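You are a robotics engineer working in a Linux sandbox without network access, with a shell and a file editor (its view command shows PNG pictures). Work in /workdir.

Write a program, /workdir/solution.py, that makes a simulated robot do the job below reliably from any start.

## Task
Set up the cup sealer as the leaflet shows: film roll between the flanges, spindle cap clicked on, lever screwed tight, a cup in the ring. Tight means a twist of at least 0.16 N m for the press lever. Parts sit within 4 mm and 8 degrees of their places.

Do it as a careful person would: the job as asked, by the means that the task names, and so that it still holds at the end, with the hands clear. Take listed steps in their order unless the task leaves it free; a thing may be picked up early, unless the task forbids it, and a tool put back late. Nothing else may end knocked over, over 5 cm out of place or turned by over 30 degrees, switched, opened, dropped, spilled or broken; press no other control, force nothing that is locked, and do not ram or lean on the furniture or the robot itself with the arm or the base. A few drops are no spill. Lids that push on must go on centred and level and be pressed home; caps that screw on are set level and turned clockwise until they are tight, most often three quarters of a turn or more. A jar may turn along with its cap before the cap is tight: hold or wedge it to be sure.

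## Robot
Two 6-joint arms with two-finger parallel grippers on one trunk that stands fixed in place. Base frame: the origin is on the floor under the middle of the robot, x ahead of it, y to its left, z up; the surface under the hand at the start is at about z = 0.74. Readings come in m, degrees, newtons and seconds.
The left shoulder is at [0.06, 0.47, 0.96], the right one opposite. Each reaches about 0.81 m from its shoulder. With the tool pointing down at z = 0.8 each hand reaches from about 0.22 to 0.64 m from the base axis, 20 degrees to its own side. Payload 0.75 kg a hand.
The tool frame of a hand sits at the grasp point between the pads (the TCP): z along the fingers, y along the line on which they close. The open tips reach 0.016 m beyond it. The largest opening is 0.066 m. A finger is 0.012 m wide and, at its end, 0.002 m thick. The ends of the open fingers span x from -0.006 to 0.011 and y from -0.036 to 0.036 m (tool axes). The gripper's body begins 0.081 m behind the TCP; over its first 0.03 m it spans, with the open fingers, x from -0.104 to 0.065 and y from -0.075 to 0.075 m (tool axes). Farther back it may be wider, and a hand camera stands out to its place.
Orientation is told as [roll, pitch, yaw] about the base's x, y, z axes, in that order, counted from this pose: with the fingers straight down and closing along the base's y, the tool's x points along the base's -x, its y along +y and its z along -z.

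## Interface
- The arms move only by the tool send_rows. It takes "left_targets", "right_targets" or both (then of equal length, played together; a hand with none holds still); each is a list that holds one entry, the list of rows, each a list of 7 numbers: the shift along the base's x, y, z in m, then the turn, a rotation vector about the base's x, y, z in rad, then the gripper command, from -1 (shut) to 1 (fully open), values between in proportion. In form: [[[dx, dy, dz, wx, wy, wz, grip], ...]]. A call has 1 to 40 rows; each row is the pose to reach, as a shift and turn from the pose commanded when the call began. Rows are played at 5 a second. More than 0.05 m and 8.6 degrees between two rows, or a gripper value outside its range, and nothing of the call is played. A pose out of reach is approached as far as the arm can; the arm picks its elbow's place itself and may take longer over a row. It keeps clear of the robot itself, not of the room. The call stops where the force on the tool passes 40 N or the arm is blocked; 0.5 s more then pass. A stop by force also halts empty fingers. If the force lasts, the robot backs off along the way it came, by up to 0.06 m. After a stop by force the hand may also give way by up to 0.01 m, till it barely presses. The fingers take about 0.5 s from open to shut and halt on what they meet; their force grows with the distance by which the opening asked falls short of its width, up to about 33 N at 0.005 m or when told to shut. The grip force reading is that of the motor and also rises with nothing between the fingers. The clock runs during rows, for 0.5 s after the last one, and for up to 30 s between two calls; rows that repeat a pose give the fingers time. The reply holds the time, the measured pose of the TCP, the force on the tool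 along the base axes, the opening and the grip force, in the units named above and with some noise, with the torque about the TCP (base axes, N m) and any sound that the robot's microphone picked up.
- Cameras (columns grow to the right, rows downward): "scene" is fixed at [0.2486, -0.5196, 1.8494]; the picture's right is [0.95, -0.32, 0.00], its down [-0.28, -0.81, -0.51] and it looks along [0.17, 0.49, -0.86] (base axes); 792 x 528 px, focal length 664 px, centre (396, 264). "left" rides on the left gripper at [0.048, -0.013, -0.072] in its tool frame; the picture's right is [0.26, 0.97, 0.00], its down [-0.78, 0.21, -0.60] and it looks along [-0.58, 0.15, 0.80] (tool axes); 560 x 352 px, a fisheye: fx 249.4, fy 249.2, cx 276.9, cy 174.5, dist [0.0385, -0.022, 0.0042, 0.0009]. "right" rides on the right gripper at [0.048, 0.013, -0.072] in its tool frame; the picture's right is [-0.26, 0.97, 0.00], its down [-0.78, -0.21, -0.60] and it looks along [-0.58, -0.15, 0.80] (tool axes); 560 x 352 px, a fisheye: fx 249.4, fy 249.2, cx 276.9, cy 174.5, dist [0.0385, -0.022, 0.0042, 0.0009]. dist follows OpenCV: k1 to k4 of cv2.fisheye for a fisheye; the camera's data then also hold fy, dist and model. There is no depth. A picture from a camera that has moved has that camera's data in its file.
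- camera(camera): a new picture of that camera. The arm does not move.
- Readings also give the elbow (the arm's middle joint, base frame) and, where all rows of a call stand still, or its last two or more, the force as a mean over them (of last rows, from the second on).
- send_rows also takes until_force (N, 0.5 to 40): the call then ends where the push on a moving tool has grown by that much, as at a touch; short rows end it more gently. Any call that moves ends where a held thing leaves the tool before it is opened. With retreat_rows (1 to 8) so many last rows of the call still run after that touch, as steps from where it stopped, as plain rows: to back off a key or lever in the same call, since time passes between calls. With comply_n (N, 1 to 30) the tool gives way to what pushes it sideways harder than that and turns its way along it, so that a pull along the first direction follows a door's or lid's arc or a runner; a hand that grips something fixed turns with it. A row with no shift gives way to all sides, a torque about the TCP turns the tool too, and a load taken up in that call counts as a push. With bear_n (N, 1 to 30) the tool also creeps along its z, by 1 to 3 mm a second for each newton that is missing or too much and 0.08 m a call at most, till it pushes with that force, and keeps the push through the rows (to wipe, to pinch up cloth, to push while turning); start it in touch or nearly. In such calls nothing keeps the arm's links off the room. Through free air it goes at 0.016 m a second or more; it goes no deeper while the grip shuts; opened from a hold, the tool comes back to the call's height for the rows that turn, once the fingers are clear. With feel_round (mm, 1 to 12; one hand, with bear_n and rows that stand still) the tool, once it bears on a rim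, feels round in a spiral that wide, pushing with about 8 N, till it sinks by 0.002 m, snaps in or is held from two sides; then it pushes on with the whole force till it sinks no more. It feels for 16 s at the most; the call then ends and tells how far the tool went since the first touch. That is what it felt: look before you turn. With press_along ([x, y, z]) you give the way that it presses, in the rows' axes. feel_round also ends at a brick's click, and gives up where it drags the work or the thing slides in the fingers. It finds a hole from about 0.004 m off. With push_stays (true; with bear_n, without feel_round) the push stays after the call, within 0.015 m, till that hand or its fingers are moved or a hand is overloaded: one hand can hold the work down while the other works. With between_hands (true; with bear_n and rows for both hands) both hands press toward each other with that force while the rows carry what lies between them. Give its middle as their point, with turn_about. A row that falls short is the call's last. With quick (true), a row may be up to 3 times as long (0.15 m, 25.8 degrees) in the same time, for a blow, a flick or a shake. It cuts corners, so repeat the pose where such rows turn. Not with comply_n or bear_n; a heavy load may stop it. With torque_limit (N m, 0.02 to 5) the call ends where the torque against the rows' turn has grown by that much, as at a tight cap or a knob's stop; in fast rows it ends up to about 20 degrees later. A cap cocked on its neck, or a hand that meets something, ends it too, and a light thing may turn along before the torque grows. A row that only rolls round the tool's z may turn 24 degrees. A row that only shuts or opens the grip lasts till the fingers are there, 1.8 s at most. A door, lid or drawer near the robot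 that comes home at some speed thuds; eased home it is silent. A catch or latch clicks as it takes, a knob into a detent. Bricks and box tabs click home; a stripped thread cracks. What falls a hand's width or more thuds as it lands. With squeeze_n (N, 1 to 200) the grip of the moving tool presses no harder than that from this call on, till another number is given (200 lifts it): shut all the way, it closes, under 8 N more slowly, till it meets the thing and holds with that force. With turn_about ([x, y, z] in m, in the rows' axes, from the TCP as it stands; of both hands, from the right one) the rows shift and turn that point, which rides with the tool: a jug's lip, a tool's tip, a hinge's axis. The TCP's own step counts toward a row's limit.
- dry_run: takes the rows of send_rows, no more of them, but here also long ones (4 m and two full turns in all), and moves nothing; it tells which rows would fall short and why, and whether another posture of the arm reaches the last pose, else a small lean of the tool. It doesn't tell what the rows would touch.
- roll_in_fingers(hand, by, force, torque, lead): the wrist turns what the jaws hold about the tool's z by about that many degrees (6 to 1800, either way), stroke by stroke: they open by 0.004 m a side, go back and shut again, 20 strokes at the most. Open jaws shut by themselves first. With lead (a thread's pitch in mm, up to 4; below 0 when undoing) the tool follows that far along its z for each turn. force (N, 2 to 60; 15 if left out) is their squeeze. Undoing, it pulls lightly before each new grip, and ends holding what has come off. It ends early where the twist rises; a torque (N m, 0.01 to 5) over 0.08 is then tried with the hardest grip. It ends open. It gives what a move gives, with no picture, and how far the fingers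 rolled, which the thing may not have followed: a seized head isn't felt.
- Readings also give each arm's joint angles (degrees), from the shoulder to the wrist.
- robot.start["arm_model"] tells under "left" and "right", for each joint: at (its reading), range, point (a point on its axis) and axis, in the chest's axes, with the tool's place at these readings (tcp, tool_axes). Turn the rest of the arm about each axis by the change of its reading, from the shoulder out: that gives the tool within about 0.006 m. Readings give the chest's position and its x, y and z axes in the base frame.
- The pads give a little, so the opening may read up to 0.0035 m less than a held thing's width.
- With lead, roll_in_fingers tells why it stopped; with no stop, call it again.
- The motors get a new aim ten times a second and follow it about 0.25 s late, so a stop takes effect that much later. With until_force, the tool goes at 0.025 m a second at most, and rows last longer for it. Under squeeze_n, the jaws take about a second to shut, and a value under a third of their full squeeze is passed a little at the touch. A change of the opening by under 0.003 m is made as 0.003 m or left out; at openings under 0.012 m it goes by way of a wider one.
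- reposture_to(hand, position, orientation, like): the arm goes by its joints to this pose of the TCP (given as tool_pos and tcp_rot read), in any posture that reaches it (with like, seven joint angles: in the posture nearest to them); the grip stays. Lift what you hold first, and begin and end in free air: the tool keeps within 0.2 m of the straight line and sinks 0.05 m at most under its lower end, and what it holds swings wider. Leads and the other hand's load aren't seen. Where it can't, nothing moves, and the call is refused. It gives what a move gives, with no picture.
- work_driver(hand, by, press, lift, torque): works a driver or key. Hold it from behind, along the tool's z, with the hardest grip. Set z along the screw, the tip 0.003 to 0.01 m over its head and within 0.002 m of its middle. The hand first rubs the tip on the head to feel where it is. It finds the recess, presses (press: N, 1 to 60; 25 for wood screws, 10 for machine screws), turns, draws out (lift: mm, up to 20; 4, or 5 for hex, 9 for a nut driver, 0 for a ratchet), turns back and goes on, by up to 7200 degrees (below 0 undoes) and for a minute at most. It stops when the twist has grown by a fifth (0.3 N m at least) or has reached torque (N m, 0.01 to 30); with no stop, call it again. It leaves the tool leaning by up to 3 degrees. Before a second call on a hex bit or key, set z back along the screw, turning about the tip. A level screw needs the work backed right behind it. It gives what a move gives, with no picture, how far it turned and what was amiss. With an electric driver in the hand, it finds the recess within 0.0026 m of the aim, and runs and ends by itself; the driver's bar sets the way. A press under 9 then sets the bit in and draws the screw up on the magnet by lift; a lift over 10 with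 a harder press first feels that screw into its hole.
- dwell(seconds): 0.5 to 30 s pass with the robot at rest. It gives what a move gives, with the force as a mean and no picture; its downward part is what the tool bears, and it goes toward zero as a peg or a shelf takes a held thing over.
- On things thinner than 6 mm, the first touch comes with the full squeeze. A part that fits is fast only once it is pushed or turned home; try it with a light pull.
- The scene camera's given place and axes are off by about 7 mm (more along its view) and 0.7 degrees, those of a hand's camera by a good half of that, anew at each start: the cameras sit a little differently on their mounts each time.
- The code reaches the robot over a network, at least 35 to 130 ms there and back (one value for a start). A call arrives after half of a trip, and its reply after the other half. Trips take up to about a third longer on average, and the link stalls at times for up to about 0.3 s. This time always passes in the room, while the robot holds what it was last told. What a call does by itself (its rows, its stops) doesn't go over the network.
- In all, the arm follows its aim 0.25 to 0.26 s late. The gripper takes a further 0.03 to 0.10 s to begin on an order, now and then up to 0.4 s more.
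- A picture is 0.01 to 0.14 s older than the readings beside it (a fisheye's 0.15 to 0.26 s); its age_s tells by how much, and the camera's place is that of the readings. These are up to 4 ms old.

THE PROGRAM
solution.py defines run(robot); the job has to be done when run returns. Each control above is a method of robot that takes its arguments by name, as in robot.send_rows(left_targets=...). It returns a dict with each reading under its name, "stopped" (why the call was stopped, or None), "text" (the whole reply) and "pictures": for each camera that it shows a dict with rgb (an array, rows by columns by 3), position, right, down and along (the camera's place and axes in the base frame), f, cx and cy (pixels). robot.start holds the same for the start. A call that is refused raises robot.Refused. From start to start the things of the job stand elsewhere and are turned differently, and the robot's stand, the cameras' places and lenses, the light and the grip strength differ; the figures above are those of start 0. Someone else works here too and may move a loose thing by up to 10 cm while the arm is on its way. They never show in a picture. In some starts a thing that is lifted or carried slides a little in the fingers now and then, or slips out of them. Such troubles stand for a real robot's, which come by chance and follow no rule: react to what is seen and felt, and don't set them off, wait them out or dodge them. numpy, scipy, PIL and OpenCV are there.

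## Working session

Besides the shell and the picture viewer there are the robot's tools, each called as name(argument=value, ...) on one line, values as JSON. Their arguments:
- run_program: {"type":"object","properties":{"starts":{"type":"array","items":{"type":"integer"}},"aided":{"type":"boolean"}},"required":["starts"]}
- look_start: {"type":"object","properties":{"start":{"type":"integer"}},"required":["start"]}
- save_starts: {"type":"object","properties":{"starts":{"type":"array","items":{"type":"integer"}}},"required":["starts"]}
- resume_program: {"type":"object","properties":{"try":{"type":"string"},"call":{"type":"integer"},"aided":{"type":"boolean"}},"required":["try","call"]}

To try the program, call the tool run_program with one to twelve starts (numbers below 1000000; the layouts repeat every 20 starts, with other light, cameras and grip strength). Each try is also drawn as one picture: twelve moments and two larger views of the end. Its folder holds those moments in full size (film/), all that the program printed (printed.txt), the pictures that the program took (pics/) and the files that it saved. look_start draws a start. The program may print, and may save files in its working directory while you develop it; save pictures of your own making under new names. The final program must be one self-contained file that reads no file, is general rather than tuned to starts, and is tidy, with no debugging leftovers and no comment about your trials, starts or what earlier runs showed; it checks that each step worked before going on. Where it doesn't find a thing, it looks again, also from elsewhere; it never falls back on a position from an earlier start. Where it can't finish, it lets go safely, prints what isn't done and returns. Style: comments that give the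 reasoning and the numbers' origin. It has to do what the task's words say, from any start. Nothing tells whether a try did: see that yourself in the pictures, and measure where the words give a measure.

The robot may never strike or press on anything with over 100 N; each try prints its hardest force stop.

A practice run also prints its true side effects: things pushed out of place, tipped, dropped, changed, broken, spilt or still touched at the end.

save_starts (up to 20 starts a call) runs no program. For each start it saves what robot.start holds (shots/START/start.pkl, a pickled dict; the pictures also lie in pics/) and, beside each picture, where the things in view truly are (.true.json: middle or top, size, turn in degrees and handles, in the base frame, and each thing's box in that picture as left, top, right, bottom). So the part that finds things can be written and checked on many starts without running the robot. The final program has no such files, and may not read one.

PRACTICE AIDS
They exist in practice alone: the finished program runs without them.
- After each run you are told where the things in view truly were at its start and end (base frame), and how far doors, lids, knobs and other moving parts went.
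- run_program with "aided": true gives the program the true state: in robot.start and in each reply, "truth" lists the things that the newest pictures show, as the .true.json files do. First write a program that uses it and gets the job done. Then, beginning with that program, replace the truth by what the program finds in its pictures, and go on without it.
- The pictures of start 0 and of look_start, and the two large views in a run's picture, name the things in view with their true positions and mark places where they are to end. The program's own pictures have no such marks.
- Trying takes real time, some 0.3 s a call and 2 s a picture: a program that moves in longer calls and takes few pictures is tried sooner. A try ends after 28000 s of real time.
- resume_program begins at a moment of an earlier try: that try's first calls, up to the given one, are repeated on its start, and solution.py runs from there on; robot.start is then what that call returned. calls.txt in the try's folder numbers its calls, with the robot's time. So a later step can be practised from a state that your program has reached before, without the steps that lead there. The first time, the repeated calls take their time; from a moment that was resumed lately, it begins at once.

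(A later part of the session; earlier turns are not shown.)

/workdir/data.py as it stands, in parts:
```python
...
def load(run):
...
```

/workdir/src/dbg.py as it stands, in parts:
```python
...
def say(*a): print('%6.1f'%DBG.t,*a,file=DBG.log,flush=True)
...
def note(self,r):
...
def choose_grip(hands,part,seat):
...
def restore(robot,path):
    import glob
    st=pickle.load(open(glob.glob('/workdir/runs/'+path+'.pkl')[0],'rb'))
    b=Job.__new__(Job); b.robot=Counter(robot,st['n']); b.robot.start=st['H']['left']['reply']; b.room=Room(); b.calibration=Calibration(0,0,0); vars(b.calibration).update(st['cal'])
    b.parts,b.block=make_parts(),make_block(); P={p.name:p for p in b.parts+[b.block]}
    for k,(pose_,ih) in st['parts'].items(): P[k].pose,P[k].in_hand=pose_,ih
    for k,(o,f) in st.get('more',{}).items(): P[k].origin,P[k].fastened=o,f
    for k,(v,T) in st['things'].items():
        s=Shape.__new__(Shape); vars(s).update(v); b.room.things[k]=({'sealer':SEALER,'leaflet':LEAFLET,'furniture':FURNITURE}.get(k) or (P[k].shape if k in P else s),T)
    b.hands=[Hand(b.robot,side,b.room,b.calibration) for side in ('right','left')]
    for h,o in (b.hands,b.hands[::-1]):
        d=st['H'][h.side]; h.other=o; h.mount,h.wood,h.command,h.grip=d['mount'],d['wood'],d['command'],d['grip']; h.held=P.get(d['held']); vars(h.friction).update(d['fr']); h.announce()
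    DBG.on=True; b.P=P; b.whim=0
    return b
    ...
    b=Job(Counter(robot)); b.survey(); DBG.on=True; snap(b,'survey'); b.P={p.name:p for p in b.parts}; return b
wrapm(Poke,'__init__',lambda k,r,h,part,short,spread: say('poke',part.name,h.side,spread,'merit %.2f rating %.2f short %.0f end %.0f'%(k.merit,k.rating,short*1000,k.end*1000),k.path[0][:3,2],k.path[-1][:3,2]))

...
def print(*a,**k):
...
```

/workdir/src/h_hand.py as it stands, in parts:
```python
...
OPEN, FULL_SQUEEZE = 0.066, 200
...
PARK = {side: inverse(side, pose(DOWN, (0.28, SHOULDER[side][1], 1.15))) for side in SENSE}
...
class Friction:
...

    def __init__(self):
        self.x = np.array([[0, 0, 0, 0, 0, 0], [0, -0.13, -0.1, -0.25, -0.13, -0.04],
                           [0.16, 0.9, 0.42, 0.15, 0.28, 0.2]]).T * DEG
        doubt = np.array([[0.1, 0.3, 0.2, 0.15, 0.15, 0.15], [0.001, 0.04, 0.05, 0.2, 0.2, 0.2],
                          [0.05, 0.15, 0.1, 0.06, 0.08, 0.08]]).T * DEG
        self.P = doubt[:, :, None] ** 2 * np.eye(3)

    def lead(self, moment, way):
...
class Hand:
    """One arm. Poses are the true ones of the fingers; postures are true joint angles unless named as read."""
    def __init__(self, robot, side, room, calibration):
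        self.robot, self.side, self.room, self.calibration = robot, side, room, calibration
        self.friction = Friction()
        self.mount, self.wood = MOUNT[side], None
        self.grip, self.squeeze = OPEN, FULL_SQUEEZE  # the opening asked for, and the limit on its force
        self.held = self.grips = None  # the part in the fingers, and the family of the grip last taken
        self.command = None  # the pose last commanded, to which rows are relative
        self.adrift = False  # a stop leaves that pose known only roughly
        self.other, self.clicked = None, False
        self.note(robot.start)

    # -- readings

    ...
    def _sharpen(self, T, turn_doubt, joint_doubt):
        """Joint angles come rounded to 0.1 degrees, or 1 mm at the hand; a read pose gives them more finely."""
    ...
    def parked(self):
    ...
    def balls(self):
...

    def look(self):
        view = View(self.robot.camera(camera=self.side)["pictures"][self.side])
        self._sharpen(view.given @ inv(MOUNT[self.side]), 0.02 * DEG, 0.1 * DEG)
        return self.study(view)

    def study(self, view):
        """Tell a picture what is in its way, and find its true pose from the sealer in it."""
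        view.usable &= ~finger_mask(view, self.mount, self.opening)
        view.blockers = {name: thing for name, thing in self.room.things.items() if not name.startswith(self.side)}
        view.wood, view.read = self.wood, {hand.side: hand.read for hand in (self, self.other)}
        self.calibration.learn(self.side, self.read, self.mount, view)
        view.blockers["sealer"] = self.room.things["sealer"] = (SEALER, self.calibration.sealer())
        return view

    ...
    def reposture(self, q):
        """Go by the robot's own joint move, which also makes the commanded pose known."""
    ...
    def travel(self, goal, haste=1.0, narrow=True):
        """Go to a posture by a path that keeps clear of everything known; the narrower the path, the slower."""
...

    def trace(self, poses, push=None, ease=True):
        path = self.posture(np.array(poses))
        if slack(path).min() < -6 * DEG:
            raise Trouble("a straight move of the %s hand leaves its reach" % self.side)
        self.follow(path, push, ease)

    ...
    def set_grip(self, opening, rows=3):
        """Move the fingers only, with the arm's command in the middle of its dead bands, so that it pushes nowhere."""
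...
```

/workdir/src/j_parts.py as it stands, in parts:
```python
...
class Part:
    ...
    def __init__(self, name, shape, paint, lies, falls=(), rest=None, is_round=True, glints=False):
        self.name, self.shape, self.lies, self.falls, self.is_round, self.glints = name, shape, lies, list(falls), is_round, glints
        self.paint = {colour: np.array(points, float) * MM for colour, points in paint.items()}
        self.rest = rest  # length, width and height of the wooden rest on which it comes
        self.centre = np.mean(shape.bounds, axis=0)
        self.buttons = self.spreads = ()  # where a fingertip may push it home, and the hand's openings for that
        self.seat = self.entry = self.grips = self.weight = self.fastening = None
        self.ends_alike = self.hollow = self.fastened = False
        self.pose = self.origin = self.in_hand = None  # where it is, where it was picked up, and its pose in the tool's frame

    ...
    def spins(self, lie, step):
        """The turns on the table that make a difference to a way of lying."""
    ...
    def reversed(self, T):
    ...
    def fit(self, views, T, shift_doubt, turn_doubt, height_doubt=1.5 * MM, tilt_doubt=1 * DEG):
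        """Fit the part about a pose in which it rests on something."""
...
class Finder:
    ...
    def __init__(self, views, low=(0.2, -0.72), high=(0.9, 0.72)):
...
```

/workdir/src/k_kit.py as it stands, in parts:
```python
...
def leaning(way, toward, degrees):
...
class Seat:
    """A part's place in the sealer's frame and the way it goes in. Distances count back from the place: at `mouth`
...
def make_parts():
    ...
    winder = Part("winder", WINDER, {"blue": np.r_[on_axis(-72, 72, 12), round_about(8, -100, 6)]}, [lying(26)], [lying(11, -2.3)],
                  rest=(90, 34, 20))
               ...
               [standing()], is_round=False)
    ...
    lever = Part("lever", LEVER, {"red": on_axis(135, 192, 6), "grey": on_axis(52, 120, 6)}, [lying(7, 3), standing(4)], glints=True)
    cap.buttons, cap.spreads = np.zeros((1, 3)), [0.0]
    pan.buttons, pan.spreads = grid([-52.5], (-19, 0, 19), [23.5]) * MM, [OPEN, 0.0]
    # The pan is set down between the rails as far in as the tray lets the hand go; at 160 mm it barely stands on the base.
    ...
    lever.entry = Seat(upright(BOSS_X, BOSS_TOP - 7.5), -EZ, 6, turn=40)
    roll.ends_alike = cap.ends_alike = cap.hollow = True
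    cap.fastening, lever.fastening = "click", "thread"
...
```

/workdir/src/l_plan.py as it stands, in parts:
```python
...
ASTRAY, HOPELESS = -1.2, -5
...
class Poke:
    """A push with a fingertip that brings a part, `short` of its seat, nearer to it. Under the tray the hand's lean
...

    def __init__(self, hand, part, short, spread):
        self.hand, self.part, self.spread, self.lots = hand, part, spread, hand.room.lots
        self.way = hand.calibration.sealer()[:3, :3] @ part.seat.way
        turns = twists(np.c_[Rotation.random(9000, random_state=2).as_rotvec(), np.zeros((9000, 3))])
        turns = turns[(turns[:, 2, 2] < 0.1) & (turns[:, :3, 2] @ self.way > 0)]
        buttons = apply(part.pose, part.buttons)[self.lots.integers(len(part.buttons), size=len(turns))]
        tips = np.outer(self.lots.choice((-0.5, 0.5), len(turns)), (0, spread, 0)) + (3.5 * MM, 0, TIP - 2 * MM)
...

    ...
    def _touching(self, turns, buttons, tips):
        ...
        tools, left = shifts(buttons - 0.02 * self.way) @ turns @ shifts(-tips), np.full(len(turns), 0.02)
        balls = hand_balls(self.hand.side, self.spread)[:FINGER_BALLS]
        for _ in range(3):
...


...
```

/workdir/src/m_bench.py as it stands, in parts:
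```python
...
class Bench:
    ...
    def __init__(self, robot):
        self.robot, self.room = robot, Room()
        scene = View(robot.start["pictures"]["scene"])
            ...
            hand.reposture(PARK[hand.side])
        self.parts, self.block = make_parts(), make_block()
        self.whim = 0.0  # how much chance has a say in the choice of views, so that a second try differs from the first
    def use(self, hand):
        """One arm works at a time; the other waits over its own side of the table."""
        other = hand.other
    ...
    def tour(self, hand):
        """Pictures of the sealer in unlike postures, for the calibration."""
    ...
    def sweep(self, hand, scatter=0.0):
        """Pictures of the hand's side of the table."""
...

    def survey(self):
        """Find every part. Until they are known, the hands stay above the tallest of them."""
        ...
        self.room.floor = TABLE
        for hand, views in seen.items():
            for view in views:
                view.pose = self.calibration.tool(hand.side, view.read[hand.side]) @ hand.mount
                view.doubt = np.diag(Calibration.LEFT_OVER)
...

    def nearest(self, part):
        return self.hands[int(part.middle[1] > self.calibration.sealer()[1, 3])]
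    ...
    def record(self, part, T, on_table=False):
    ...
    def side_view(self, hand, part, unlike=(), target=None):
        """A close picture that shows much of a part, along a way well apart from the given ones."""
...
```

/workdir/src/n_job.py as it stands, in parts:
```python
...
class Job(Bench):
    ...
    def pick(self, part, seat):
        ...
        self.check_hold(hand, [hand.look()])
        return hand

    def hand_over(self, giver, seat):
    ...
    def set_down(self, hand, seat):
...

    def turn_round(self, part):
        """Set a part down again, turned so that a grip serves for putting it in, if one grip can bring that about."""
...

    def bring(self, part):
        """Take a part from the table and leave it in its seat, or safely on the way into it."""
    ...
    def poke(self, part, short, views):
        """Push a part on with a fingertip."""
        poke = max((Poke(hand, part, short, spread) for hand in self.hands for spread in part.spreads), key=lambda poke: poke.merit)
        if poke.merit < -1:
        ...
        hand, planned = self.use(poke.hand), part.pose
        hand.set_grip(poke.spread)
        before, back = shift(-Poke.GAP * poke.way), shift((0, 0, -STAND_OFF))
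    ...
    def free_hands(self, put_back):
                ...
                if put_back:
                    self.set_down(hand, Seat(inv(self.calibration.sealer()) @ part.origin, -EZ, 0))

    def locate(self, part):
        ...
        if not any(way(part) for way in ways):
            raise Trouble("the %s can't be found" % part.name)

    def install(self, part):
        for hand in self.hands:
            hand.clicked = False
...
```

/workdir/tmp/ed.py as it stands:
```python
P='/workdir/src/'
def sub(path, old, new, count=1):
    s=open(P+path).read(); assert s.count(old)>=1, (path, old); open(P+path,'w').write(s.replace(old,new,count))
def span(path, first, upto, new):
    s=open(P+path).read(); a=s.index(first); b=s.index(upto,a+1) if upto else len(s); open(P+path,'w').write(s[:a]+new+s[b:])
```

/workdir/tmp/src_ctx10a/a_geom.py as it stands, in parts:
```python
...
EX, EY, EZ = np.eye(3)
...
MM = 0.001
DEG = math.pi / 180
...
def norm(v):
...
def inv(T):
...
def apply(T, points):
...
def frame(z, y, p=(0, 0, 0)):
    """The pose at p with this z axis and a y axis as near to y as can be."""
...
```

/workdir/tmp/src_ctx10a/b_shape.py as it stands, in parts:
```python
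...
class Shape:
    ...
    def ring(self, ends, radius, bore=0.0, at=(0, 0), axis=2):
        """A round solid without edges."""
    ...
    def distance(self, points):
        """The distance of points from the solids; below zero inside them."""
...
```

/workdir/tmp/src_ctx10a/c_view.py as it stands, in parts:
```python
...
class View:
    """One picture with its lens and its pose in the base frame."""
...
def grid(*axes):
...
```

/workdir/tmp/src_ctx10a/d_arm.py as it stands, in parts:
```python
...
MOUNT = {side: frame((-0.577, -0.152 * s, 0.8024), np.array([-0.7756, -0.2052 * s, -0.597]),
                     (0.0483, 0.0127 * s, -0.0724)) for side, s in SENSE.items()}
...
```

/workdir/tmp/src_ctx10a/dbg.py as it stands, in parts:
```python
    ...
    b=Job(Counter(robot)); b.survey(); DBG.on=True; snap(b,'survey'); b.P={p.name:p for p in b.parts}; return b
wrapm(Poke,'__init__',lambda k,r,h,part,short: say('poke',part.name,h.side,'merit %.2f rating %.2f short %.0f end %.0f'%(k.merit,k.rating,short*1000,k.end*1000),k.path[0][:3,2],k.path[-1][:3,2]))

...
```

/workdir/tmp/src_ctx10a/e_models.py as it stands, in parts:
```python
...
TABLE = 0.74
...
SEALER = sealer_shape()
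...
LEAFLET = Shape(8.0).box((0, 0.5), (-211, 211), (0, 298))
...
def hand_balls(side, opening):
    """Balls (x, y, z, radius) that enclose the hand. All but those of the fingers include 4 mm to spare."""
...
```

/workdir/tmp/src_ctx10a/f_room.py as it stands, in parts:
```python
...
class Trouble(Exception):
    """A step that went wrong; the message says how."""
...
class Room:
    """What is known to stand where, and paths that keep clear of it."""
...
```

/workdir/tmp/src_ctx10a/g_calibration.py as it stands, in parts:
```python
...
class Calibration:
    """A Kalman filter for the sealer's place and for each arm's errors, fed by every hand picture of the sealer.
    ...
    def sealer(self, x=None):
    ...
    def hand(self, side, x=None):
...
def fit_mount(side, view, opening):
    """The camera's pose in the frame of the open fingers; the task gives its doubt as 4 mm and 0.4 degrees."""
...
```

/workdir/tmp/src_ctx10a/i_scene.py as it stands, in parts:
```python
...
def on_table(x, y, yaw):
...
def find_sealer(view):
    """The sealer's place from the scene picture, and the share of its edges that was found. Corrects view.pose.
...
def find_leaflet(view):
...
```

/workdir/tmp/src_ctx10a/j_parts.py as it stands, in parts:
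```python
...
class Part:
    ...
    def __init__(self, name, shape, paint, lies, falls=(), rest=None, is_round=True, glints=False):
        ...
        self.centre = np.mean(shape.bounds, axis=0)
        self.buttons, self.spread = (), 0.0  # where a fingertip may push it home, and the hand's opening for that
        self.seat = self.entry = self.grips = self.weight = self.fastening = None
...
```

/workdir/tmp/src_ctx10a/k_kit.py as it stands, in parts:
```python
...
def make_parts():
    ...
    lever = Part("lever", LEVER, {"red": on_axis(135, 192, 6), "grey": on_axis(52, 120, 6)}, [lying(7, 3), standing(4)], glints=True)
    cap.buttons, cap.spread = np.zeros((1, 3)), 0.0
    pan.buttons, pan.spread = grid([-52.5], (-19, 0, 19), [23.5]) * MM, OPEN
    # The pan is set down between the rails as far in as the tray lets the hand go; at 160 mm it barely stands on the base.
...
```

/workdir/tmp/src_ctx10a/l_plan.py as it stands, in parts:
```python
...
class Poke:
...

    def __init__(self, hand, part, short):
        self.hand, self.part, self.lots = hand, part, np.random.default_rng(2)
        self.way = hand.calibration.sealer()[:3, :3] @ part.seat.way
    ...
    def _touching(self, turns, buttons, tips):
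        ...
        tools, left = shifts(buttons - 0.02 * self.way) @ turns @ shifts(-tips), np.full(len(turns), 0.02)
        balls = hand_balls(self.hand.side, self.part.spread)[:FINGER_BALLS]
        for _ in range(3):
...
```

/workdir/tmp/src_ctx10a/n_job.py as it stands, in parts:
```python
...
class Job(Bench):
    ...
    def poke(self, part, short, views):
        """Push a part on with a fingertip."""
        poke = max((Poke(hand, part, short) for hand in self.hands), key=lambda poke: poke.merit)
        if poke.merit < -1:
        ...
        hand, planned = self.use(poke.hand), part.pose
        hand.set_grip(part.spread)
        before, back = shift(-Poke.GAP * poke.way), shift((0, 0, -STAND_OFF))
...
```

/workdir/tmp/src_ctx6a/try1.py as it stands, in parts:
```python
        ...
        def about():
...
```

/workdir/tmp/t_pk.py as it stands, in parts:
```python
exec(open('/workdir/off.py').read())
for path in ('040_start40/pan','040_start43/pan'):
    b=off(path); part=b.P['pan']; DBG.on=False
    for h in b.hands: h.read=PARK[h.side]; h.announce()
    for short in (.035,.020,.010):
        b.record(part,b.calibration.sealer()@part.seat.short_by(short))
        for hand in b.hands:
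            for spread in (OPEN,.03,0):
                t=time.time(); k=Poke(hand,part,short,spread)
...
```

```bash
cd /workdir && python3 - <<'EOF'
exec(open('/workdir/tmp/ed.py').read())
sub('l_plan.py','''        turns = turns[(turns[:, 2, 2] < 0.1) & (turns[:, :3, 2] @ self.way > 0)]
''','''        # Close to the robot only a push from the side fits, and so narrowly that chance would seldom hit on it.
        sideways = [frame(leaning(-EZ, np.cross(EZ, self.way), lean), side * self.way) for lean in range(-72, 73, 4) for side in (-1, 1)]
        turns = np.r_[turns[(turns[:, 2, 2] < 0.1) & (turns[:, :3, 2] @ self.way > 0)], np.repeat(sideways, 16, axis=0)]
''')
sub('k_kit.py','''grid([-52.5], (-19, 0, 19), [23.5]) * MM, [OPEN, 0.0]''','''np.array([(-52.5, -19, 26), (-52.5, 0, 23.5), (-52.5, 19, 26)]) * MM, [OPEN, 0.04]''')
EOF
sed -i "s/for path in ('040_start40\/pan','040_start43\/pan')/for path in ('040_start40\/pan','039_start1\/pan')/; s/(OPEN,.03,0)/(OPEN,.04)/; s/(.035,.020,.010)/(.035,.020,.014,.008)/" tmp/t_pk.py; python3 tmp/t_pk.py
```

```text
040_start40/pan 35 right 0.066 merit -0.07 rating 0.63 end 14 [-184.7    8.4   62.5] z [ 0.3  0.3 -0.9] y [-0.   1.   0.3] 1.8s
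040_start40/pan 35 right 0.04 merit -0.43 rating 0.47 end 21 [-188.3  -37.3   55.8] z [ 0.2 -0.1 -1. ] y [-0.   1.  -0.1] 1.7s
040_start40/pan 35 left 0.066 merit -0.25 rating 0.45 end 14 [-183.5  -11.1   59. ] z [ 0.3 -0.2 -0.9] y [ 0.   1.  -0.2] 2.2s
040_start40/pan 35 left 0.04 merit -0.23 rating 0.47 end 14 [-182.5  -34.7   58.4] z [ 0.3 -0.2 -0.9] y [-0.   1.  -0.3] 2.2s
040_start40/pan 20 right 0.066 merit 1.00 rating 1.00 end 0 [-132.7  -32.1   48.6] z [ 0.1  0.9 -0.4] y [-1.   0.1 -0. ] 1.8s
040_start40/pan 20 right 0.04 merit 0.72 rating 0.72 end 0 [-145.4  -30.1   49.4] z [ 0.   0.9 -0.4] y [-1.  0. -0.] 1.8s
040_start40/pan 20 left 0.066 merit 0.51 rating 0.51 end 0 [-139.4   31.3   45.1] z [-0.  -0.9 -0.5] y [ 1.   0.1 -0.1] 2.1s
040_start40/pan 20 left 0.04 merit 0.53 rating 0.53 end 0 [-144.7   29.7   46.3] z [-0.1 -0.9 -0.5] y [ 1.  -0.  -0.1] 2.2s
040_start40/pan 14 right 0.066 merit 1.05 rating 1.05 end 0 [-133.3  -33.4   48.7] z [ 0.1  0.9 -0.5] y [-1.   0.1  0. ] 1.9s
040_start40/pan 14 right 0.04 merit 0.93 rating 0.93 end 0 [-145.3  -29.8   49.5] z [ 0.   0.9 -0.4] y [-1. -0. -0.] 1.9s
040_start40/pan 14 left 0.066 merit 0.55 rating 0.55 end 0 [-134.5   30.1   45.8] z [-0.  -0.9 -0.5] y [ 1.   0.  -0.1] 2.2s
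040_start40/pan 14 left 0.04 merit 0.60 rating 0.60 end 0 [-145.4   30.7   46.1] z [-0.  -0.9 -0.5] y [ 1.   0.  -0.1] 2.2s
040_start40/pan 8 right 0.066 merit 1.06 rating 1.06 end 0 [-133.5  -34.3   47.3] z [ 0.1  0.9 -0.5] y [-1.   0.1  0.1] 1.9s
040_start40/pan 8 right 0.04 merit 1.00 rating 1.00 end 0 [-145.7  -31.4   48.7] z [ 0.1  0.9 -0.4] y [-1.   0.1 -0. ] 2.0s
040_start40/pan 8 left 0.066 merit 0.61 rating 0.61 end 0 [-133.7   30.2   45.9] z [-0.  -0.9 -0.5] y [ 1.   0.  -0.1] 2.2s
040_start40/pan 8 left 0.04 merit 0.64 rating 0.64 end 0 [-150.1   31.5   45.9] z [ 0.  -0.9 -0.5] y [ 1.   0.1 -0.2] 2.2s
039_start1/pan 35 right 0.066 merit -0.14 rating 0.56 end 14 [-184.1    6.8   64.3] z [ 0.4  0.3 -0.9] y [-0.   0.9  0.4] 1.9s
039_start1/pan 35 right 0.04 merit -0.22 rating 0.48 end 14 [-183.1   33.3   59.3] z [ 0.3  0.3 -0.9] y [0.  0.9 0.3] 1.9s
039_start1/pan 35 left 0.066 merit -0.16 rating 0.54 end 14 [-185.3  -45.7   63.3] z [ 0.3 -0.3 -0.9] y [ 0.1  0.9 -0.3] 2.1s
039_start1/pan 35 left 0.04 merit -0.28 rating 0.42 end 14 [-182.5  -34.    58.9] z [ 0.3 -0.3 -0.9] y [-0.   1.  -0.3] 2.1s
039_start1/pan 20 right 0.066 merit 0.86 rating 0.86 end 0 [-132.8  -32.6   48.1] z [ 0.1  0.9 -0.5] y [-1.   0.1  0. ] 1.8s
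039_start1/pan 20 right 0.04 merit 0.79 rating 0.79 end 0 [-145.6  -31.5   48.1] z [ 0.1  0.9 -0.5] y [-1.   0.1  0. ] 1.9s
039_start1/pan 20 left 0.066 merit 0.69 rating 0.69 end 0 [-137.4   31.9   45.9] z [ 0.  -0.9 -0.5] y [ 1.   0.1 -0.1] 2.2s
039_start1/pan 20 left 0.04 merit 0.62 rating 0.62 end 0 [-146.4   31.5   46.4] z [ 0.  -0.9 -0.5] y [ 1.   0.1 -0.1] 2.1s
039_start1/pan 14 right 0.066 merit 0.93 rating 0.93 end 0 [-138.8  -35.9   46.6] z [ 0.1  0.9 -0.5] y [-1.   0.2  0.1] 2.1s
039_start1/pan 14 right 0.04 merit 0.86 rating 0.86 end 0 [-145.3  -30.8   48.4] z [ 0.   0.9 -0.4] y [-1.  0.  0.] 2.0s
039_start1/pan 14 left 0.066 merit 0.70 rating 0.70 end 0 [-132.3   31.9   46.9] z [ 0.  -0.9 -0.5] y [ 1.   0.1 -0.1] 2.2s
039_start1/pan 14 left 0.04 merit 0.72 rating 0.72 end 0 [-147.4   31.8   46.6] z [ 0.  -0.9 -0.5] y [ 1.   0.1 -0.1] 2.1s
039_start1/pan 8 right 0.066 merit 0.95 rating 0.95 end 0 [-133.2  -33.3   48.3] z [ 0.1  0.9 -0.5] y [-1.   0.1  0. ] 2.0s
039_start1/pan 8 right 0.04 merit 0.90 rating 0.90 end 0 [-145.6  -31.4   48. ] z [ 0.1  0.9 -0.4] y [-1.   0.1  0. ] 2.0s
039_start1/pan 8 left 0.066 merit 0.73 rating 0.73 end 0 [-141.6   33.8   45.9] z [ 0.1 -0.9 -0.5] y [ 1.   0.1 -0.1] 2.1s
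039_start1/pan 8 left 0.04 merit 0.76 rating 0.76 end 0 [-154.7   33.5   46. ] z [ 0.1 -0.9 -0.5] y [ 1.   0.2 -0.2] 2.2s
```

```bash
cd /workdir && python3 - <<'EOF'
exec(open('/workdir/tmp/ed.py').read())
sub('l_plan.py','''    def __init__(self, hand, part, short, spread):
        self.hand, self.part, self.spread, self.lots = hand, part, spread, hand.room.lots''','''    def __init__(self, hand, part, short):
        self.hand, self.part, self.lots, spread = hand, part, hand.room.lots, part.spread''')
sub('l_plan.py','''hand_balls(self.hand.side, self.spread)''','''hand_balls(self.hand.side, self.part.spread)''')
sub('j_parts.py','''self.buttons = self.spreads = ()  # where a fingertip may push it home, and the hand's openings for that''','''self.buttons, self.spread = (), 0.0  # where a fingertip may push it home, and the hand's opening for that''')
sub('k_kit.py','''cap.buttons, cap.spreads = np.zeros((1, 3)), [0.0]''','''cap.buttons, cap.spread = np.zeros((1, 3)), 0.0''')
sub('k_kit.py','''pan.buttons, pan.spreads =''','''pan.buttons, pan.spread =''')
sub('k_kit.py',''' * MM, [OPEN, 0.04]''',''' * MM, OPEN''')
sub('n_job.py','''Poke(hand, part, short, spread) for hand in self.hands for spread in part.spreads)''','''Poke(hand, part, short) for hand in self.hands)''')
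sub('n_job.py','''hand.set_grip(poke.spread)''','''hand.set_grip(part.spread)''',2)
sub('dbg.py','''lambda k,r,h,part,short,spread: say('poke',part.name,h.side,spread,''','''lambda k,r,h,part,short: say('poke',part.name,h.side,''')
EOF
grep -h "poke cap\|MEASURE cap\|heard" runs/040_start*/log.txt | cut -c1-150; grep -h -A1 "torque" runs/040_start4[03]/log.txt | grep torque | awk '{printf "%s ",$3} END{print ""}'
```

```text
 588.7   TEXT heard: snap
 600.4 MEASURE cap short -1.0 aside 1.2 tilt 2.8
 592.5   TEXT heard: snap
 603.7 MEASURE cap short -0.7 aside 1.0 tilt 3.4
 572.6   TEXT heard: snap
 589.6 MEASURE cap short 0.9 aside 2.6 tilt 1.8
 678.5   TEXT heard: snap
 690.0 MEASURE cap short -0.9 aside 0.8 tilt 2.6
 608.6   TEXT heard: snap
 625.0 MEASURE cap short 0.6 aside 0.9 tilt 3.8
 594.3   TEXT heard: snap
 610.9 MEASURE cap short 0.7 aside 0.4 tilt 4.0
 665.9   TEXT heard: snap
 679.9 MEASURE cap short 0.5 aside 1.1 tilt 1.7
 701.7   TEXT heard: snap
 718.6 MEASURE cap short 0.7 aside 0.9 tilt 1.4
0.20 0.17 0.21 0.20 0.23 0.25 0.23 0.23 0.18 0.20 0.24 0.25 0.22 0.23 0.25 0.23 0.22 0.22 0.23 0.24 0.22 0.22 0.25 0.24 0.22 0.26 0.19 0.35 0.42 0.56 0.38 0.51 0.20 0.22 0.21 0.16 0.23 0.18 0.25 0.26 0.21 0.16 0.22 0.20 0.19 0.16 0.20 0.19 0.21 0.21 0.20 0.24 0.24 0.23 0.19 0.26 0.20 0.22 0.21 0.26 0.23 0.21 0.18 0.21 0.27 0.32 0.29 0.53 0.52 0.54 
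```

```bash
cd /workdir && cat src/i_scene.py src/g_calibration.py; ls shots | wc -l; ls shots/0 shots/0/pics; python3 -c "
import json;d=json.load(open('/workdir/shots/1/pics/000_scene.true.json'));print([t['name'] for t in d['things']], d.keys())"
```

```text
# ---------------------------------------------------------------- finding the sealer

def on_table(x, y, yaw):
    return pose(rot_z(yaw), (x, y, TABLE))


def scan_scene(view, shape, rest, middle, spans, step, blur):
    """The place on the table (x, y, yaw) within these spans at which the scene picture bears out a large shape best."""
    places = grid(np.arange(-spans[0], spans[0], step), np.arange(-spans[1], spans[1], step), [0])
    moves, found = shifts(places), []
    for yaw in np.arange(-spans[2], spans[2], 2.5 * DEG):
        scores = Outline(view, shape, on_table(*middle, yaw) @ rest).scores(moves, blur)
        found.append((scores.max(), *(places[scores.argmax(), :2] + middle), yaw))
    return np.array(max(found)[1:])


def find_sealer(view):
    """The sealer's place from the scene picture, and the share of its edges that was found. Corrects view.pose.

    It has to stand where both arms reach it, facing the robot."""
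    place = scan_scene(view, SEALER, np.eye(4), (0.47, 0.05), (0.12, 0.18, 25 * DEG), 0.006, 2)
    doubt = np.array([0.01, 0.01, 0.05] + [0.4 * DEG] * 3 + [0.005, 0.005, 0.01])
    fit = Fit([view], SEALER, lambda z: view.given @ inv(view.given @ twist((z * doubt)[3:]))
              @ on_table(*(place + (z * doubt)[:3])), np.zeros(9), (5, 3, 2, 2))
    view.pose = view.given @ twist((fit.x * doubt)[3:])
    return place + (fit.x * doubt)[:3], fit.share


def find_leaflet(view):
    return on_table(*scan_scene(view, LEAFLET, LEAFLET_LEAN, (0.7, -0.28), (0.15, 0.24, 30 * DEG), 0.008, 3)) @ LEAFLET_LEAN


def refit_leaflet(views, T):
    """The scene picture leaves the leaflet up to 2 cm off; the hands' pictures do better."""
    middle = shift(T[:3, 3])
    spread = np.diag([0.1 * DEG, 0.5 * DEG, 1.5 * DEG, 12 * MM, 12 * MM, 1.5 * MM])
    fit = track(views, LEAFLET, middle, spread, inv(middle) @ T, ("leaflet",))
    return fit.pose if fit.support > 60 and fit.share > 0.4 else T


# ---------------------------------------------------------------- where the hands truly are

class Calibration:
    """A Kalman filter for the sealer's place and for each arm's errors, fed by every hand picture of the sealer.

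    The readings of an arm are off by a constant angle at each joint and by a bend that grows with gravity's
    moment. A small offset of the hand takes up what the fit of the camera to the fingers leaves over."""

    ARM_DOUBT = np.r_[np.array([0.6, 0.6, 0.6, 2.2, 2.2, 2.2]) * DEG,  # joint offsets
                      np.array([0.01, 0.06, 0.1, 0.4, 0.4, 0.4]) * DEG,  # bend per N m
                      [0.4 * DEG] * 3, [1 * MM] * 3]  # the hand's offset
    LEFT_OVER = np.array([0.15 * DEG] * 3 + [0.7 * MM] * 3)  # what this model misses in a single picture
    PLACE = {"left": slice(3, 21), "right": slice(21, 39)}

    def __init__(self, x, y, yaw):
        self.x = np.r_[x, y, yaw, np.zeros(36)]
        self.P = np.diag(np.r_[20 * MM, 20 * MM, 1.5 * DEG, self.ARM_DOUBT, self.ARM_DOUBT] ** 2)

    def sealer(self, x=None):
        x = self.x if x is None else x
        return pose(rot_z(x[2]), (x[0], x[1], TABLE + SEALER_RISE * MM))

    def errors(self, side, q, x=None):
        """True joint angles less read ones."""
        own = (self.x if x is None else x)[self.PLACE[side]]
        return own[:6] + own[6:12] * moments(side, q)

    def hand(self, side, x=None):
        return twist((self.x if x is None else x)[self.PLACE[side]][12:])

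    def tool(self, side, q, x=None):
        return forward(side, q + self.errors(side, q, x)) @ self.hand(side, x)

    def _expect(self, side, q, mount, x):
        """The sealer's pose in the camera's frame, and its derivatives by the state."""
        def seen(x):
            return inv(self.tool(side, q, x) @ mount) @ self.sealer(x)

        M = seen(x)
        J, back = np.zeros((6, len(x))), inv(M)
        for i in [0, 1, 2, *range(len(x))[self.PLACE[side]]]:
            J[:, i] = _small_twist(seen(x + 1e-6 * np.eye(len(x))[i]) @ back) / 1e-6
        return M, J

    def learn(self, side, q, mount, view):
        """Fit the sealer in a picture, learn from it, and set the view's pose and doubt as against the sealer."""
        M, J = self._expect(side, q, mount, self.x)
        spread = np.linalg.cholesky(J @ self.P @ J.T + np.diag(self.LEFT_OVER ** 2))
        view.pose, view.doubt = self.tool(side, q) @ mount, np.zeros((6, 6))
        fit = track([view], SEALER, view.pose, spread, M, ("sealer",))
        view.fit = fit if fit.support > 40 and fit.share > 0.5 and norm(fit.x) < 7 else None
        if view.fit is None:
            view.doubt = spread
            return
        seen = inv(view.pose) @ fit.pose
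        # The picture's own evidence, with the prior taken out again, as information about a twist of the fitted pose.
        whiten = np.linalg.inv(spread)
        information, pull = whiten.T @ (np.linalg.inv(fit.covariance) - np.eye(6)) @ whiten, whiten.T @ fit.x
        soften = np.linalg.inv(np.eye(6) + information * self.LEFT_OVER ** 2)
        information, pull = soften @ information, soften @ pull
        x, prior = self.x, np.linalg.inv(self.P)
        for _ in range(3):
            M, J = self._expect(side, q, mount, x)
            total = prior + J.T @ information @ J
            x = x + np.linalg.solve(total, J.T @ (information @ untwist(seen @ inv(M)) + pull) - prior @ (x - self.x))
        self.x, self.P = x, np.linalg.inv(total)
        view.pose, view.doubt = self.sealer() @ inv(seen), spread @ np.linalg.cholesky(fit.covariance)


def fit_mount(side, view, opening):
    """The camera's pose in the frame of the open fingers; the task gives its doubt as 4 mm and 0.4 degrees."""
    spread = np.diag([0.4 * DEG] * 3 + [3 * MM, 3 * MM, 4.5 * MM])
    fit = track([view], finger_shape(opening), view.pose, spread, inv(MOUNT[side]))
    return inv(fit.pose) @ view.pose, fit.share


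20
shots/0:
pics
start.pkl

shots/0/pics:
000_left.json
000_left.png
000_left.true.json
000_right.json
000_right.png
000_right.true.json
000_scene.json
000_scene.png
000_scene.true.json
['orange flange', 'orange flange', 'film roll', 'steel roller', 'blue winder', 'drip pan', 'cup ring', 'plastic cup', 'spindle cap', 'press lever', 'roll rest', 'cap rest', 'flange rest'] dict_keys(['time_s', 'things'])
```

save_starts(starts=[100,101,102,103,104,105,106,107,108,109,110,111,112,113,114,115,116,117,118,119])

```text
shots/100: start.pkl, pics/000_scene.true.json, pics/000_right.true.json, pics/000_left.true.json
shots/101: start.pkl, pics/000_scene.true.json, pics/000_right.true.json, pics/000_left.true.json
shots/102: start.pkl, pics/000_scene.true.json, pics/000_right.true.json, pics/000_left.true.json
shots/103: start.pkl, pics/000_scene.true.json, pics/000_right.true.json, pics/000_left.true.json
shots/104: start.pkl, pics/000_scene.true.json, pics/000_right.true.json, pics/000_left.true.json
shots/105: start.pkl, pics/000_scene.true.json, pics/000_right.true.json, pics/000_left.true.json
shots/106: start.pkl, pics/000_scene.true.json, pics/000_right.true.json, pics/000_left.true.json
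shots/107: start.pkl, pics/000_scene.true.json, pics/000_right.true.json, pics/000_left.true.json
shots/108: start.pkl, pics/000_scene.true.json, pics/000_right.true.json, pics/000_left.true.json
shots/109: start.pkl, pics/000_scene.true.json, pics/000_right.true.json, pics/000_left.true.json
shots/110: start.pkl, pics/000_scene.true.json, pics/000_right.true.json, pics/000_left.true.json
shots/111: start.pkl, pics/000_scene.true.json, pics/000_right.true.json, pics/000_left.true.json
shots/112: start.pkl, pics/000_scene.true.json, pics/000_right.true.json, pics/000_left.true.json
shots/113: start.pkl, pics/000_scene.true.json, pics/000_right.true.json, pics/000_left.true.json
shots/114: start.pkl, pics/000_scene.true.json, pics/000_right.true.json, pics/000_left.true.json
shots/115: start.pkl, pics/000_scene.true.json, pics/000_right.true.json, pics/000_left.true.json
shots/116: start.pkl, pics/000_scene.true.json, pics/000_right.true.json, pics/000_left.true.json
shots/117: start.pkl, pics/000_scene.true.json, pics/000_right.true.json, pics/000_left.true.json
shots/118: start.pkl, pics/000_scene.true.json, pics/000_right.true.json, pics/000_left.true.json
shots/119: start.pkl, pics/000_scene.true.json, pics/000_right.true.json, pics/000_left.true.json
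```

save_starts(starts=[120,121,122,123,124,125,126,127,128,129,130,131,132,133,134,135,136,137,138,139])

```text
shots/120: start.pkl, pics/000_scene.true.json, pics/000_right.true.json, pics/000_left.true.json
shots/121: start.pkl, pics/000_scene.true.json, pics/000_right.true.json, pics/000_left.true.json
shots/122: start.pkl, pics/000_scene.true.json, pics/000_right.true.json, pics/000_left.true.json
shots/123: start.pkl, pics/000_scene.true.json, pics/000_right.true.json, pics/000_left.true.json
shots/124: start.pkl, pics/000_scene.true.json, pics/000_right.true.json, pics/000_left.true.json
shots/125: start.pkl, pics/000_scene.true.json, pics/000_right.true.json, pics/000_left.true.json
shots/126: start.pkl, pics/000_scene.true.json, pics/000_right.true.json, pics/000_left.true.json
shots/127: start.pkl, pics/000_scene.true.json, pics/000_right.true.json, pics/000_left.true.json
shots/128: start.pkl, pics/000_scene.true.json, pics/000_right.true.json, pics/000_left.true.json
shots/129: start.pkl, pics/000_scene.true.json, pics/000_right.true.json, pics/000_left.true.json
shots/130: start.pkl, pics/000_scene.true.json, pics/000_right.true.json, pics/000_left.true.json
shots/131: start.pkl, pics/000_scene.true.json, pics/000_right.true.json, pics/000_left.true.json
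shots/132: start.pkl, pics/000_scene.true.json, pics/000_right.true.json, pics/000_left.true.json
shots/133: start.pkl, pics/000_scene.true.json, pics/000_right.true.json, pics/000_left.true.json
shots/134: start.pkl, pics/000_scene.true.json, pics/000_right.true.json, pics/000_left.true.json
shots/135: start.pkl, pics/000_scene.true.json, pics/000_right.true.json, pics/000_left.true.json
shots/136: start.pkl, pics/000_scene.true.json, pics/000_right.true.json, pics/000_left.true.json
shots/137: start.pkl, pics/000_scene.true.json, pics/000_right.true.json, pics/000_left.true.json
shots/138: start.pkl, pics/000_scene.true.json, pics/000_right.true.json, pics/000_left.true.json
shots/139: start.pkl, pics/000_scene.true.json, pics/000_right.true.json, pics/000_left.true.json
```

```bash
cd /workdir && cat > tmp/t_fs.py <<'EOF'
exec(open('/workdir/dev.py').read())
R={}
for s in list(range(20))+list(range(100,140)):
    st=pickle.load(open(f'/workdir/shots/{s}/start.pkl','rb')); v=View(st['pictures']['scene']); p,sh=find_sealer(v); L=find_leaflet(v)
    ms=[fit_mount(side,View(st['pictures'][side]),st[side+'_opening']) for side in ('left','right')]
    R.setdefault(s%20,[]).append('%3d %4.0f %4.0f %4.1f sh %.2f L %3.0f %4.0f %3.0f m %.2f %.2f'%(s,p[0]*1000,p[1]*1000,p[2]/DEG,sh,L[0,3]*1000,L[1,3]*1000,math.atan2(-L[0,1],L[1,1])/DEG,ms[0][1],ms[1][1]))
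for k in R: print(' | '.join(R[k]))
EOF
python3 tmp/t_fs.py
```

```text
  0  432  106 -0.1 sh 0.61 L 654 -232  10 m 0.82 0.85 | 100  415  105  0.7 sh 0.72 L 646 -216  10 m 0.82 0.85 | 120  434  102 -0.1 sh 0.52 L 654 -232  10 m 0.84 0.85
  1  466   95  0.9 sh 0.62 L 758 -168   0 m 0.82 0.81 | 101  448   48 -0.8 sh 0.50 L 718 -224  -2 m 0.84 0.85 | 121  428   41  0.4 sh 0.77 L 710 -216  -2 m 0.82 0.82
  2  486    1  0.0 sh 0.75 L 710 -416  15 m 0.84 0.85 | 102  481   -3  0.4 sh 0.76 L 710 -416  15 m 0.82 0.81 | 122  495   -7 -0.3 sh 0.72 L 718 -424  15 m 0.82 0.85
  3  473   83 -0.5 sh 0.67 L 710 -344  -2 m 0.83 0.81 | 103  492  105  0.4 sh 0.74 L 726 -304   0 m 0.84 0.80 | 123  500   96 -0.3 sh 0.60 L 734 -312  -2 m 0.86 0.80
  4  472   51  0.4 sh 0.52 L 678 -288  -2 m 0.83 0.82 | 104  476   40 -0.9 sh 0.53 L 678 -304  -2 m 0.84 0.84 | 124  509   56 -0.3 sh 0.48 L 710 -288  -5 m 0.84 0.82
  5  497   39 -0.6 sh 0.60 L 662 -368   8 m 0.84 0.79 | 105  491   53 -0.4 sh 0.75 L 654 -352   8 m 0.85 0.81 | 125  486   55  0.2 sh 0.74 L 662 -336   8 m 0.80 0.80
  6  488   94  0.3 sh 0.54 L 718 -320  13 m 0.86 0.84 | 106  484   90 -1.2 sh 0.52 L 710 -328  10 m 0.84 0.84 | 126  480   96  0.5 sh 0.76 L 718 -312  13 m 0.85 0.85
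  7  482   47  0.6 sh 0.76 L 734 -256  10 m 0.83 0.85 | 107  486   57  0.2 sh 0.75 L 734 -248  10 m 0.84 0.79 | 127  481   50 -0.1 sh 0.66 L 726 -256  10 m 0.83 0.84
  8  480    5 -0.2 sh 0.74 L 654 -336 -10 m 0.84 0.81 | 108  500  -12 -0.4 sh 0.51 L 678 -352 -10 m 0.85 0.78 | 128  492    9 -0.1 sh 0.72 L 662 -328 -10 m 0.84 0.81
  9  469  108 -0.1 sh 0.73 L 726 -152  -7 m 0.85 0.83 | 109  483   93 -0.2 sh 0.74 L 750 -176  -7 m 0.86 0.85 | 129  478  108 -0.0 sh 0.50 L 742 -152  -5 m 0.85 0.82
 10  475  107  0.9 sh 0.63 L 742 -304   5 m 0.86 0.85 | 110  488  113  0.6 sh 0.61 L 750 -296   5 m 0.83 0.84 | 130  483   99  0.1 sh 0.65 L 742 -312   5 m 0.86 0.85
 11  481  105  0.0 sh 0.74 L 662 -240   8 m 0.84 0.83 | 111  496  100  0.3 sh 0.57 L 678 -256   8 m 0.82 0.85 | 131  482  101  0.1 sh 0.50 L 662 -248   8 m 0.82 0.84
 12  496   98 -0.3 sh 0.47 L 670 -248  10 m 0.84 0.84 | 112  486  117  0.5 sh 0.64 L 662 -224  10 m 0.84 0.83 | 132  494  112 -0.1 sh 0.54 L 662 -232  10 m 0.84 0.85
 13  498   92  0.1 sh 0.54 L 702 -248  18 m 0.83 0.84 | 113  492  109  0.4 sh 0.55 L 702 -224  18 m 0.83 0.84 | 133  484   96  0.1 sh 0.73 L 686 -232  18 m 0.84 0.81
 14  478  111  0.1 sh 0.77 L 662 -208 -10 m 0.85 0.84 | 114  488  102  0.3 sh 0.75 L 678 -216 -10 m 0.85 0.82 | 134  498   90  0.1 sh 0.73 L 686 -224 -10 m 0.84 0.83
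 15  491   93 -0.1 sh 0.59 L 670 -296  -7 m 0.84 0.82 | 115  488   95 -0.2 sh 0.76 L 670 -304  -7 m 0.84 0.82 | 135  468   95  0.2 sh 0.54 L 646 -296  -7 m 0.82 0.80
 16  473  109  0.5 sh 0.55 L 702 -200  10 m 0.86 0.83 | 116  468   96  0.7 sh 0.46 L 694 -216  10 m 0.85 0.84 | 136  477  111  0.8 sh 0.56 L 702 -200  10 m 0.86 0.85
 17  484   92 -0.3 sh 0.56 L 718 -256  13 m 0.82 0.82 | 117  492  100  0.6 sh 0.67 L 734 -240  13 m 0.81 0.84 | 137  478  121  0.4 sh 0.63 L 726 -216  13 m 0.83 0.82
 18  485   46 -0.7 sh 0.73 L 726 -216  -7 m 0.83 0.82 | 118  486   59  0.3 sh 0.48 L 726 -184  -7 m 0.83 0.83 | 138  492   51  0.3 sh 0.57 L 734 -192  -7 m 0.82 0.81
 19  484  117  0.4 sh 0.60 L 678 -296  15 m 0.86 0.83 | 119  505   60 -0.7 sh 0.63 L 702 -368  13 m 0.82 0.81 | 139  483   94  0.2 sh 0.77 L 670 -320  15 m 0.84 0.83
```

```bash
cd /workdir && cat src/try1.py && python3 - <<'EOF'
exec(open('/workdir/tmp/ed.py').read())
# calibration starts from a place given later
sub('g_calibration.py','''    def __init__(self, x, y, yaw):
        self.x = np.r_[x, y, yaw, np.zeros(36)]
''','''    def __init__(self):
        self.begin(np.zeros(3))

    def begin(self, place):
        """Start afresh from the sealer's place (x, y, yaw) as the scene picture has it, which is good to about 2 cm."""
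        self.x = np.r_[place, np.zeros(36)]
''')
sub('g_calibration.py','''    return inv(fit.pose) @ view.pose, fit.share''','''    return inv(fit.pose) @ view.pose if fit.share > 0.5 else MOUNT[side]''')
sub('dbg.py','Calibration(0,0,0)','Calibration()')
span('m_bench.py','''        self.robot, self.room = robot, Room()''','''        self.parts, self.block =''','''        self.robot, self.room, self.calibration = robot, Room(), Calibration()
        self.hands = [Hand(robot, side, self.room, self.calibration) for side in ("right", "left")]
        self.hands[0].other, self.hands[1].other = self.hands[::-1]
''')
sub('h_hand.py','''        self.mount, self.wood = MOUNT[side], None
''','')
sub('h_hand.py','''        self.note(robot.start)
''','''        self.note(robot.start)
        self.mount, self.wood = fit_mount(side, View(robot.start["pictures"][side]), self.opening), None
''')
sub('dbg.py',"""b.robot.start=st['H']['left']['reply'];""","""b.robot.start=dict(st['H']['left']['reply'],pictures=pickle.load(open('/workdir/shots/0/start.pkl','rb'))['pictures']);""")
span('h_hand.py','''        self._sharpen(view.given @ inv(MOUNT''','''        view.usable &= ~finger''','''        self._sharpen(view.given @ inv(MOUNT[self.side]), 0.02 * DEG, 0.1 * DEG)
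''')
sub('h_hand.py','''    def look(self):
''','''    def look(self):
        """A picture that knows what is in its way, and has its true pose from the sealer in it."""
''')
sub('h_hand.py','''    def trace(self, poses''','''    def park(self):
        """Go and wait over the hand's own side of the table. At the start both hands are above all that stands on it."""
        if self.command is None:
            self.reposture(PARK[self.side])
        elif not self.parked():
            self.travel(PARK[self.side])

    def trace(self, poses''')
span('m_bench.py','''        """One arm works at a time''','''        return hand
''','''        """One arm works at a time; the other waits."""
        if hand.other.held is None:
            hand.other.park()
''')
span('m_bench.py','''    def survey(self):''','''        for hand, views in seen.items():
            for view in views:
                view.pose''','''    def look_round(self):
        """Each hand's pictures of the sealer and of its side of the table, planned from a picture of the scene."""
        for _ in range(3):
            scene = View(self.robot.camera(camera="scene")["pictures"]["scene"])
            place, share = find_sealer(scene)
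            self.calibration.begin(place)
            self.room.things.update(sealer=(SEALER, self.calibration.sealer()), leaflet=(LEAFLET, find_leaflet(scene)))
            self.room.floor = TABLE + 0.21  # until the parts are known, the hands stay above the tallest of them
            try:
                for step in (Hand.look, Hand.park):
                    for hand in self.hands:
                        step(hand)
                if share > 0.35:
                    seen = {hand: self.tour(hand) + self.sweep(hand) for hand in self.hands}
                    if all(any(view.fit for view in views) for views in seen.values()):
                        self.room.floor = TABLE
                        return seen
            except Trouble as trouble:
                print("looking round: %s" % trouble)
        raise Trouble("the sealer can't be found")

    def survey(self):
        """Find every part."""
        seen = self.look_round()
''')
sub('m_bench.py','''    def nearest(self, part):''','''    def tell_way_up(self, part):
        """From above a flat part looks much the same upside down; a picture from the side tells."""
        views = self.side_view(self.use(self.nearest(part)), part, [EZ])
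        if views:
            same, other = (part.fit(views, T, 3 * MM, 2.5 * DEG) for T in (part.pose, part.reversed(part.pose)))
            if other.believable and other.share > same.share + 0.02:
                self.record(part, other.pose)

    def nearest(self, part):''')
sub('n_job.py','''            raise Trouble("the %s can't be found" % part.name)
''','''            raise Trouble("the %s can't be found" % part.name)
        if part.flat and part.origin is not None:
            self.tell_way_up(part)
''')
sub('j_parts.py','''self.ends_alike = self.hollow = self.fastened = False''','''self.ends_alike = self.hollow = self.flat = self.fastened = False''')
sub('k_kit.py','''roll.ends_alike = cap.ends_alike = cap.hollow = True''','''roll.ends_alike = cap.ends_alike = cap.hollow = ring.flat = True''')
span('n_job.py','''    def turn_round(self, part):''','''    def bring(self, part):''','''    def free_places(self, part, near):
        """For each way in which a part can lie on the bare table, the poses near a given one at which it has room."""
        for lie in part.falls + part.lies * (part.rest is None):
            poses = [on_table(*(apply(near, part.centre)[:2] + (x, y)), yaw) @ lie
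                     for x, y, yaw in grid((-0.04, 0, 0.04, 0.08), (-0.04, 0, 0.04), part.spins(lie, 30))]
            points = part.shape.balls[:, :3]
            yield [T for T in poses if min(self.room.distance(apply(T, points) + rise * EZ, (part.name, "furniture"), -1).min()
                                           for rise in (0.008, 0.02)) > 0.015]

    def table_seat(self, places):
        """A seat made of (pose on the table, worth)."""
        places = [(inv(self.calibration.sealer()) @ T, worth) for T, worth in places]
        return Seat(places[0][0], -EZ, 0, others=places[1:])

    def turn_round(self, part):
        """Set a part down again, turned so that a grip serves for putting it in, if one grip can bring that about."""
        trial, places = copy.copy(part), []
        for poses in self.free_places(part, part.pose):
            found = []
            for trial.pose in poses:
                rating = min(1.0, choose_grip(self.hands, trial, part.entry)[0])
                found.append((trial.pose, rating - 2 * norm((trial.middle - part.middle)[:2])))
            places += sorted((place for place in found if place[1] > 0), key=lambda place: -place[1])[:12]
        seat = self.table_seat(places) if places else None
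        if seat and choose_grip(self.hands, part, seat)[0] > ASTRAY:
            self.set_down(self.pick(part, seat), seat)

''')
sub('n_job.py','''                    self.set_down(hand, Seat(inv(self.calibration.sealer()) @ part.origin, -EZ, 0))''','''                    others = [(T, 0.3) for poses in self.free_places(part, part.origin) for T in poses]
                    self.set_down(hand, self.table_seat([(part.origin, 2.0)] + others))''')
EOF
sed -n '/def look(self)/,/# -- motion/p' src/h_hand.py; ./build.sh src/dbg.py; grep -n "" runs/039_start9/calls.txt | awk '$2>=1372 && $2<=1452' | sed -n '1,3p;$p'
```

```text
def again(robot,path):
    b=restore(robot,path); b.whim=0
    for h in b.hands: h.note(robot.start); h.held=None; h.grip=round(h.opening,3); h.command=forward(h.side,h.aim(h.read)); h.adrift=True; h.announce()
    return b
def run(robot):
    b=again(robot,'030_start0/inner_flange'); p=b.P['inner flange']
    p.origin=p.pose; b.record(p,b.calibration.sealer()@p.seat.short_by(p.seat.mouth+.006))
    b.free_hands(False); b.locate(p); say('found',p.pose[:3,3]*1000,p.pose[:3,2])
    rest_from(b,['inner flange'])
    def look(self):
        """A picture that knows what is in its way, and has its true pose from the sealer in it."""
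        view = View(self.robot.camera(camera=self.side)["pictures"][self.side])
        self._sharpen(view.given @ inv(MOUNT[self.side]), 0.02 * DEG, 0.1 * DEG)
        view.usable &= ~finger_mask(view, self.mount, self.opening)
        view.blockers = {name: thing for name, thing in self.room.things.items() if not name.startswith(self.side)}
        view.wood, view.read = self.wood, {hand.side: hand.read for hand in (self, self.other)}
        self.calibration.learn(self.side, self.read, self.mount, view)
        view.blockers["sealer"] = self.room.things["sealer"] = (SEALER, self.calibration.sealer())
        return view

    # -- motion
520:520 1373.0 s send_rows
521:521 1376.0 s send_rows
522:522 1376.1 s camera
554:554 1449.2 s camera
```

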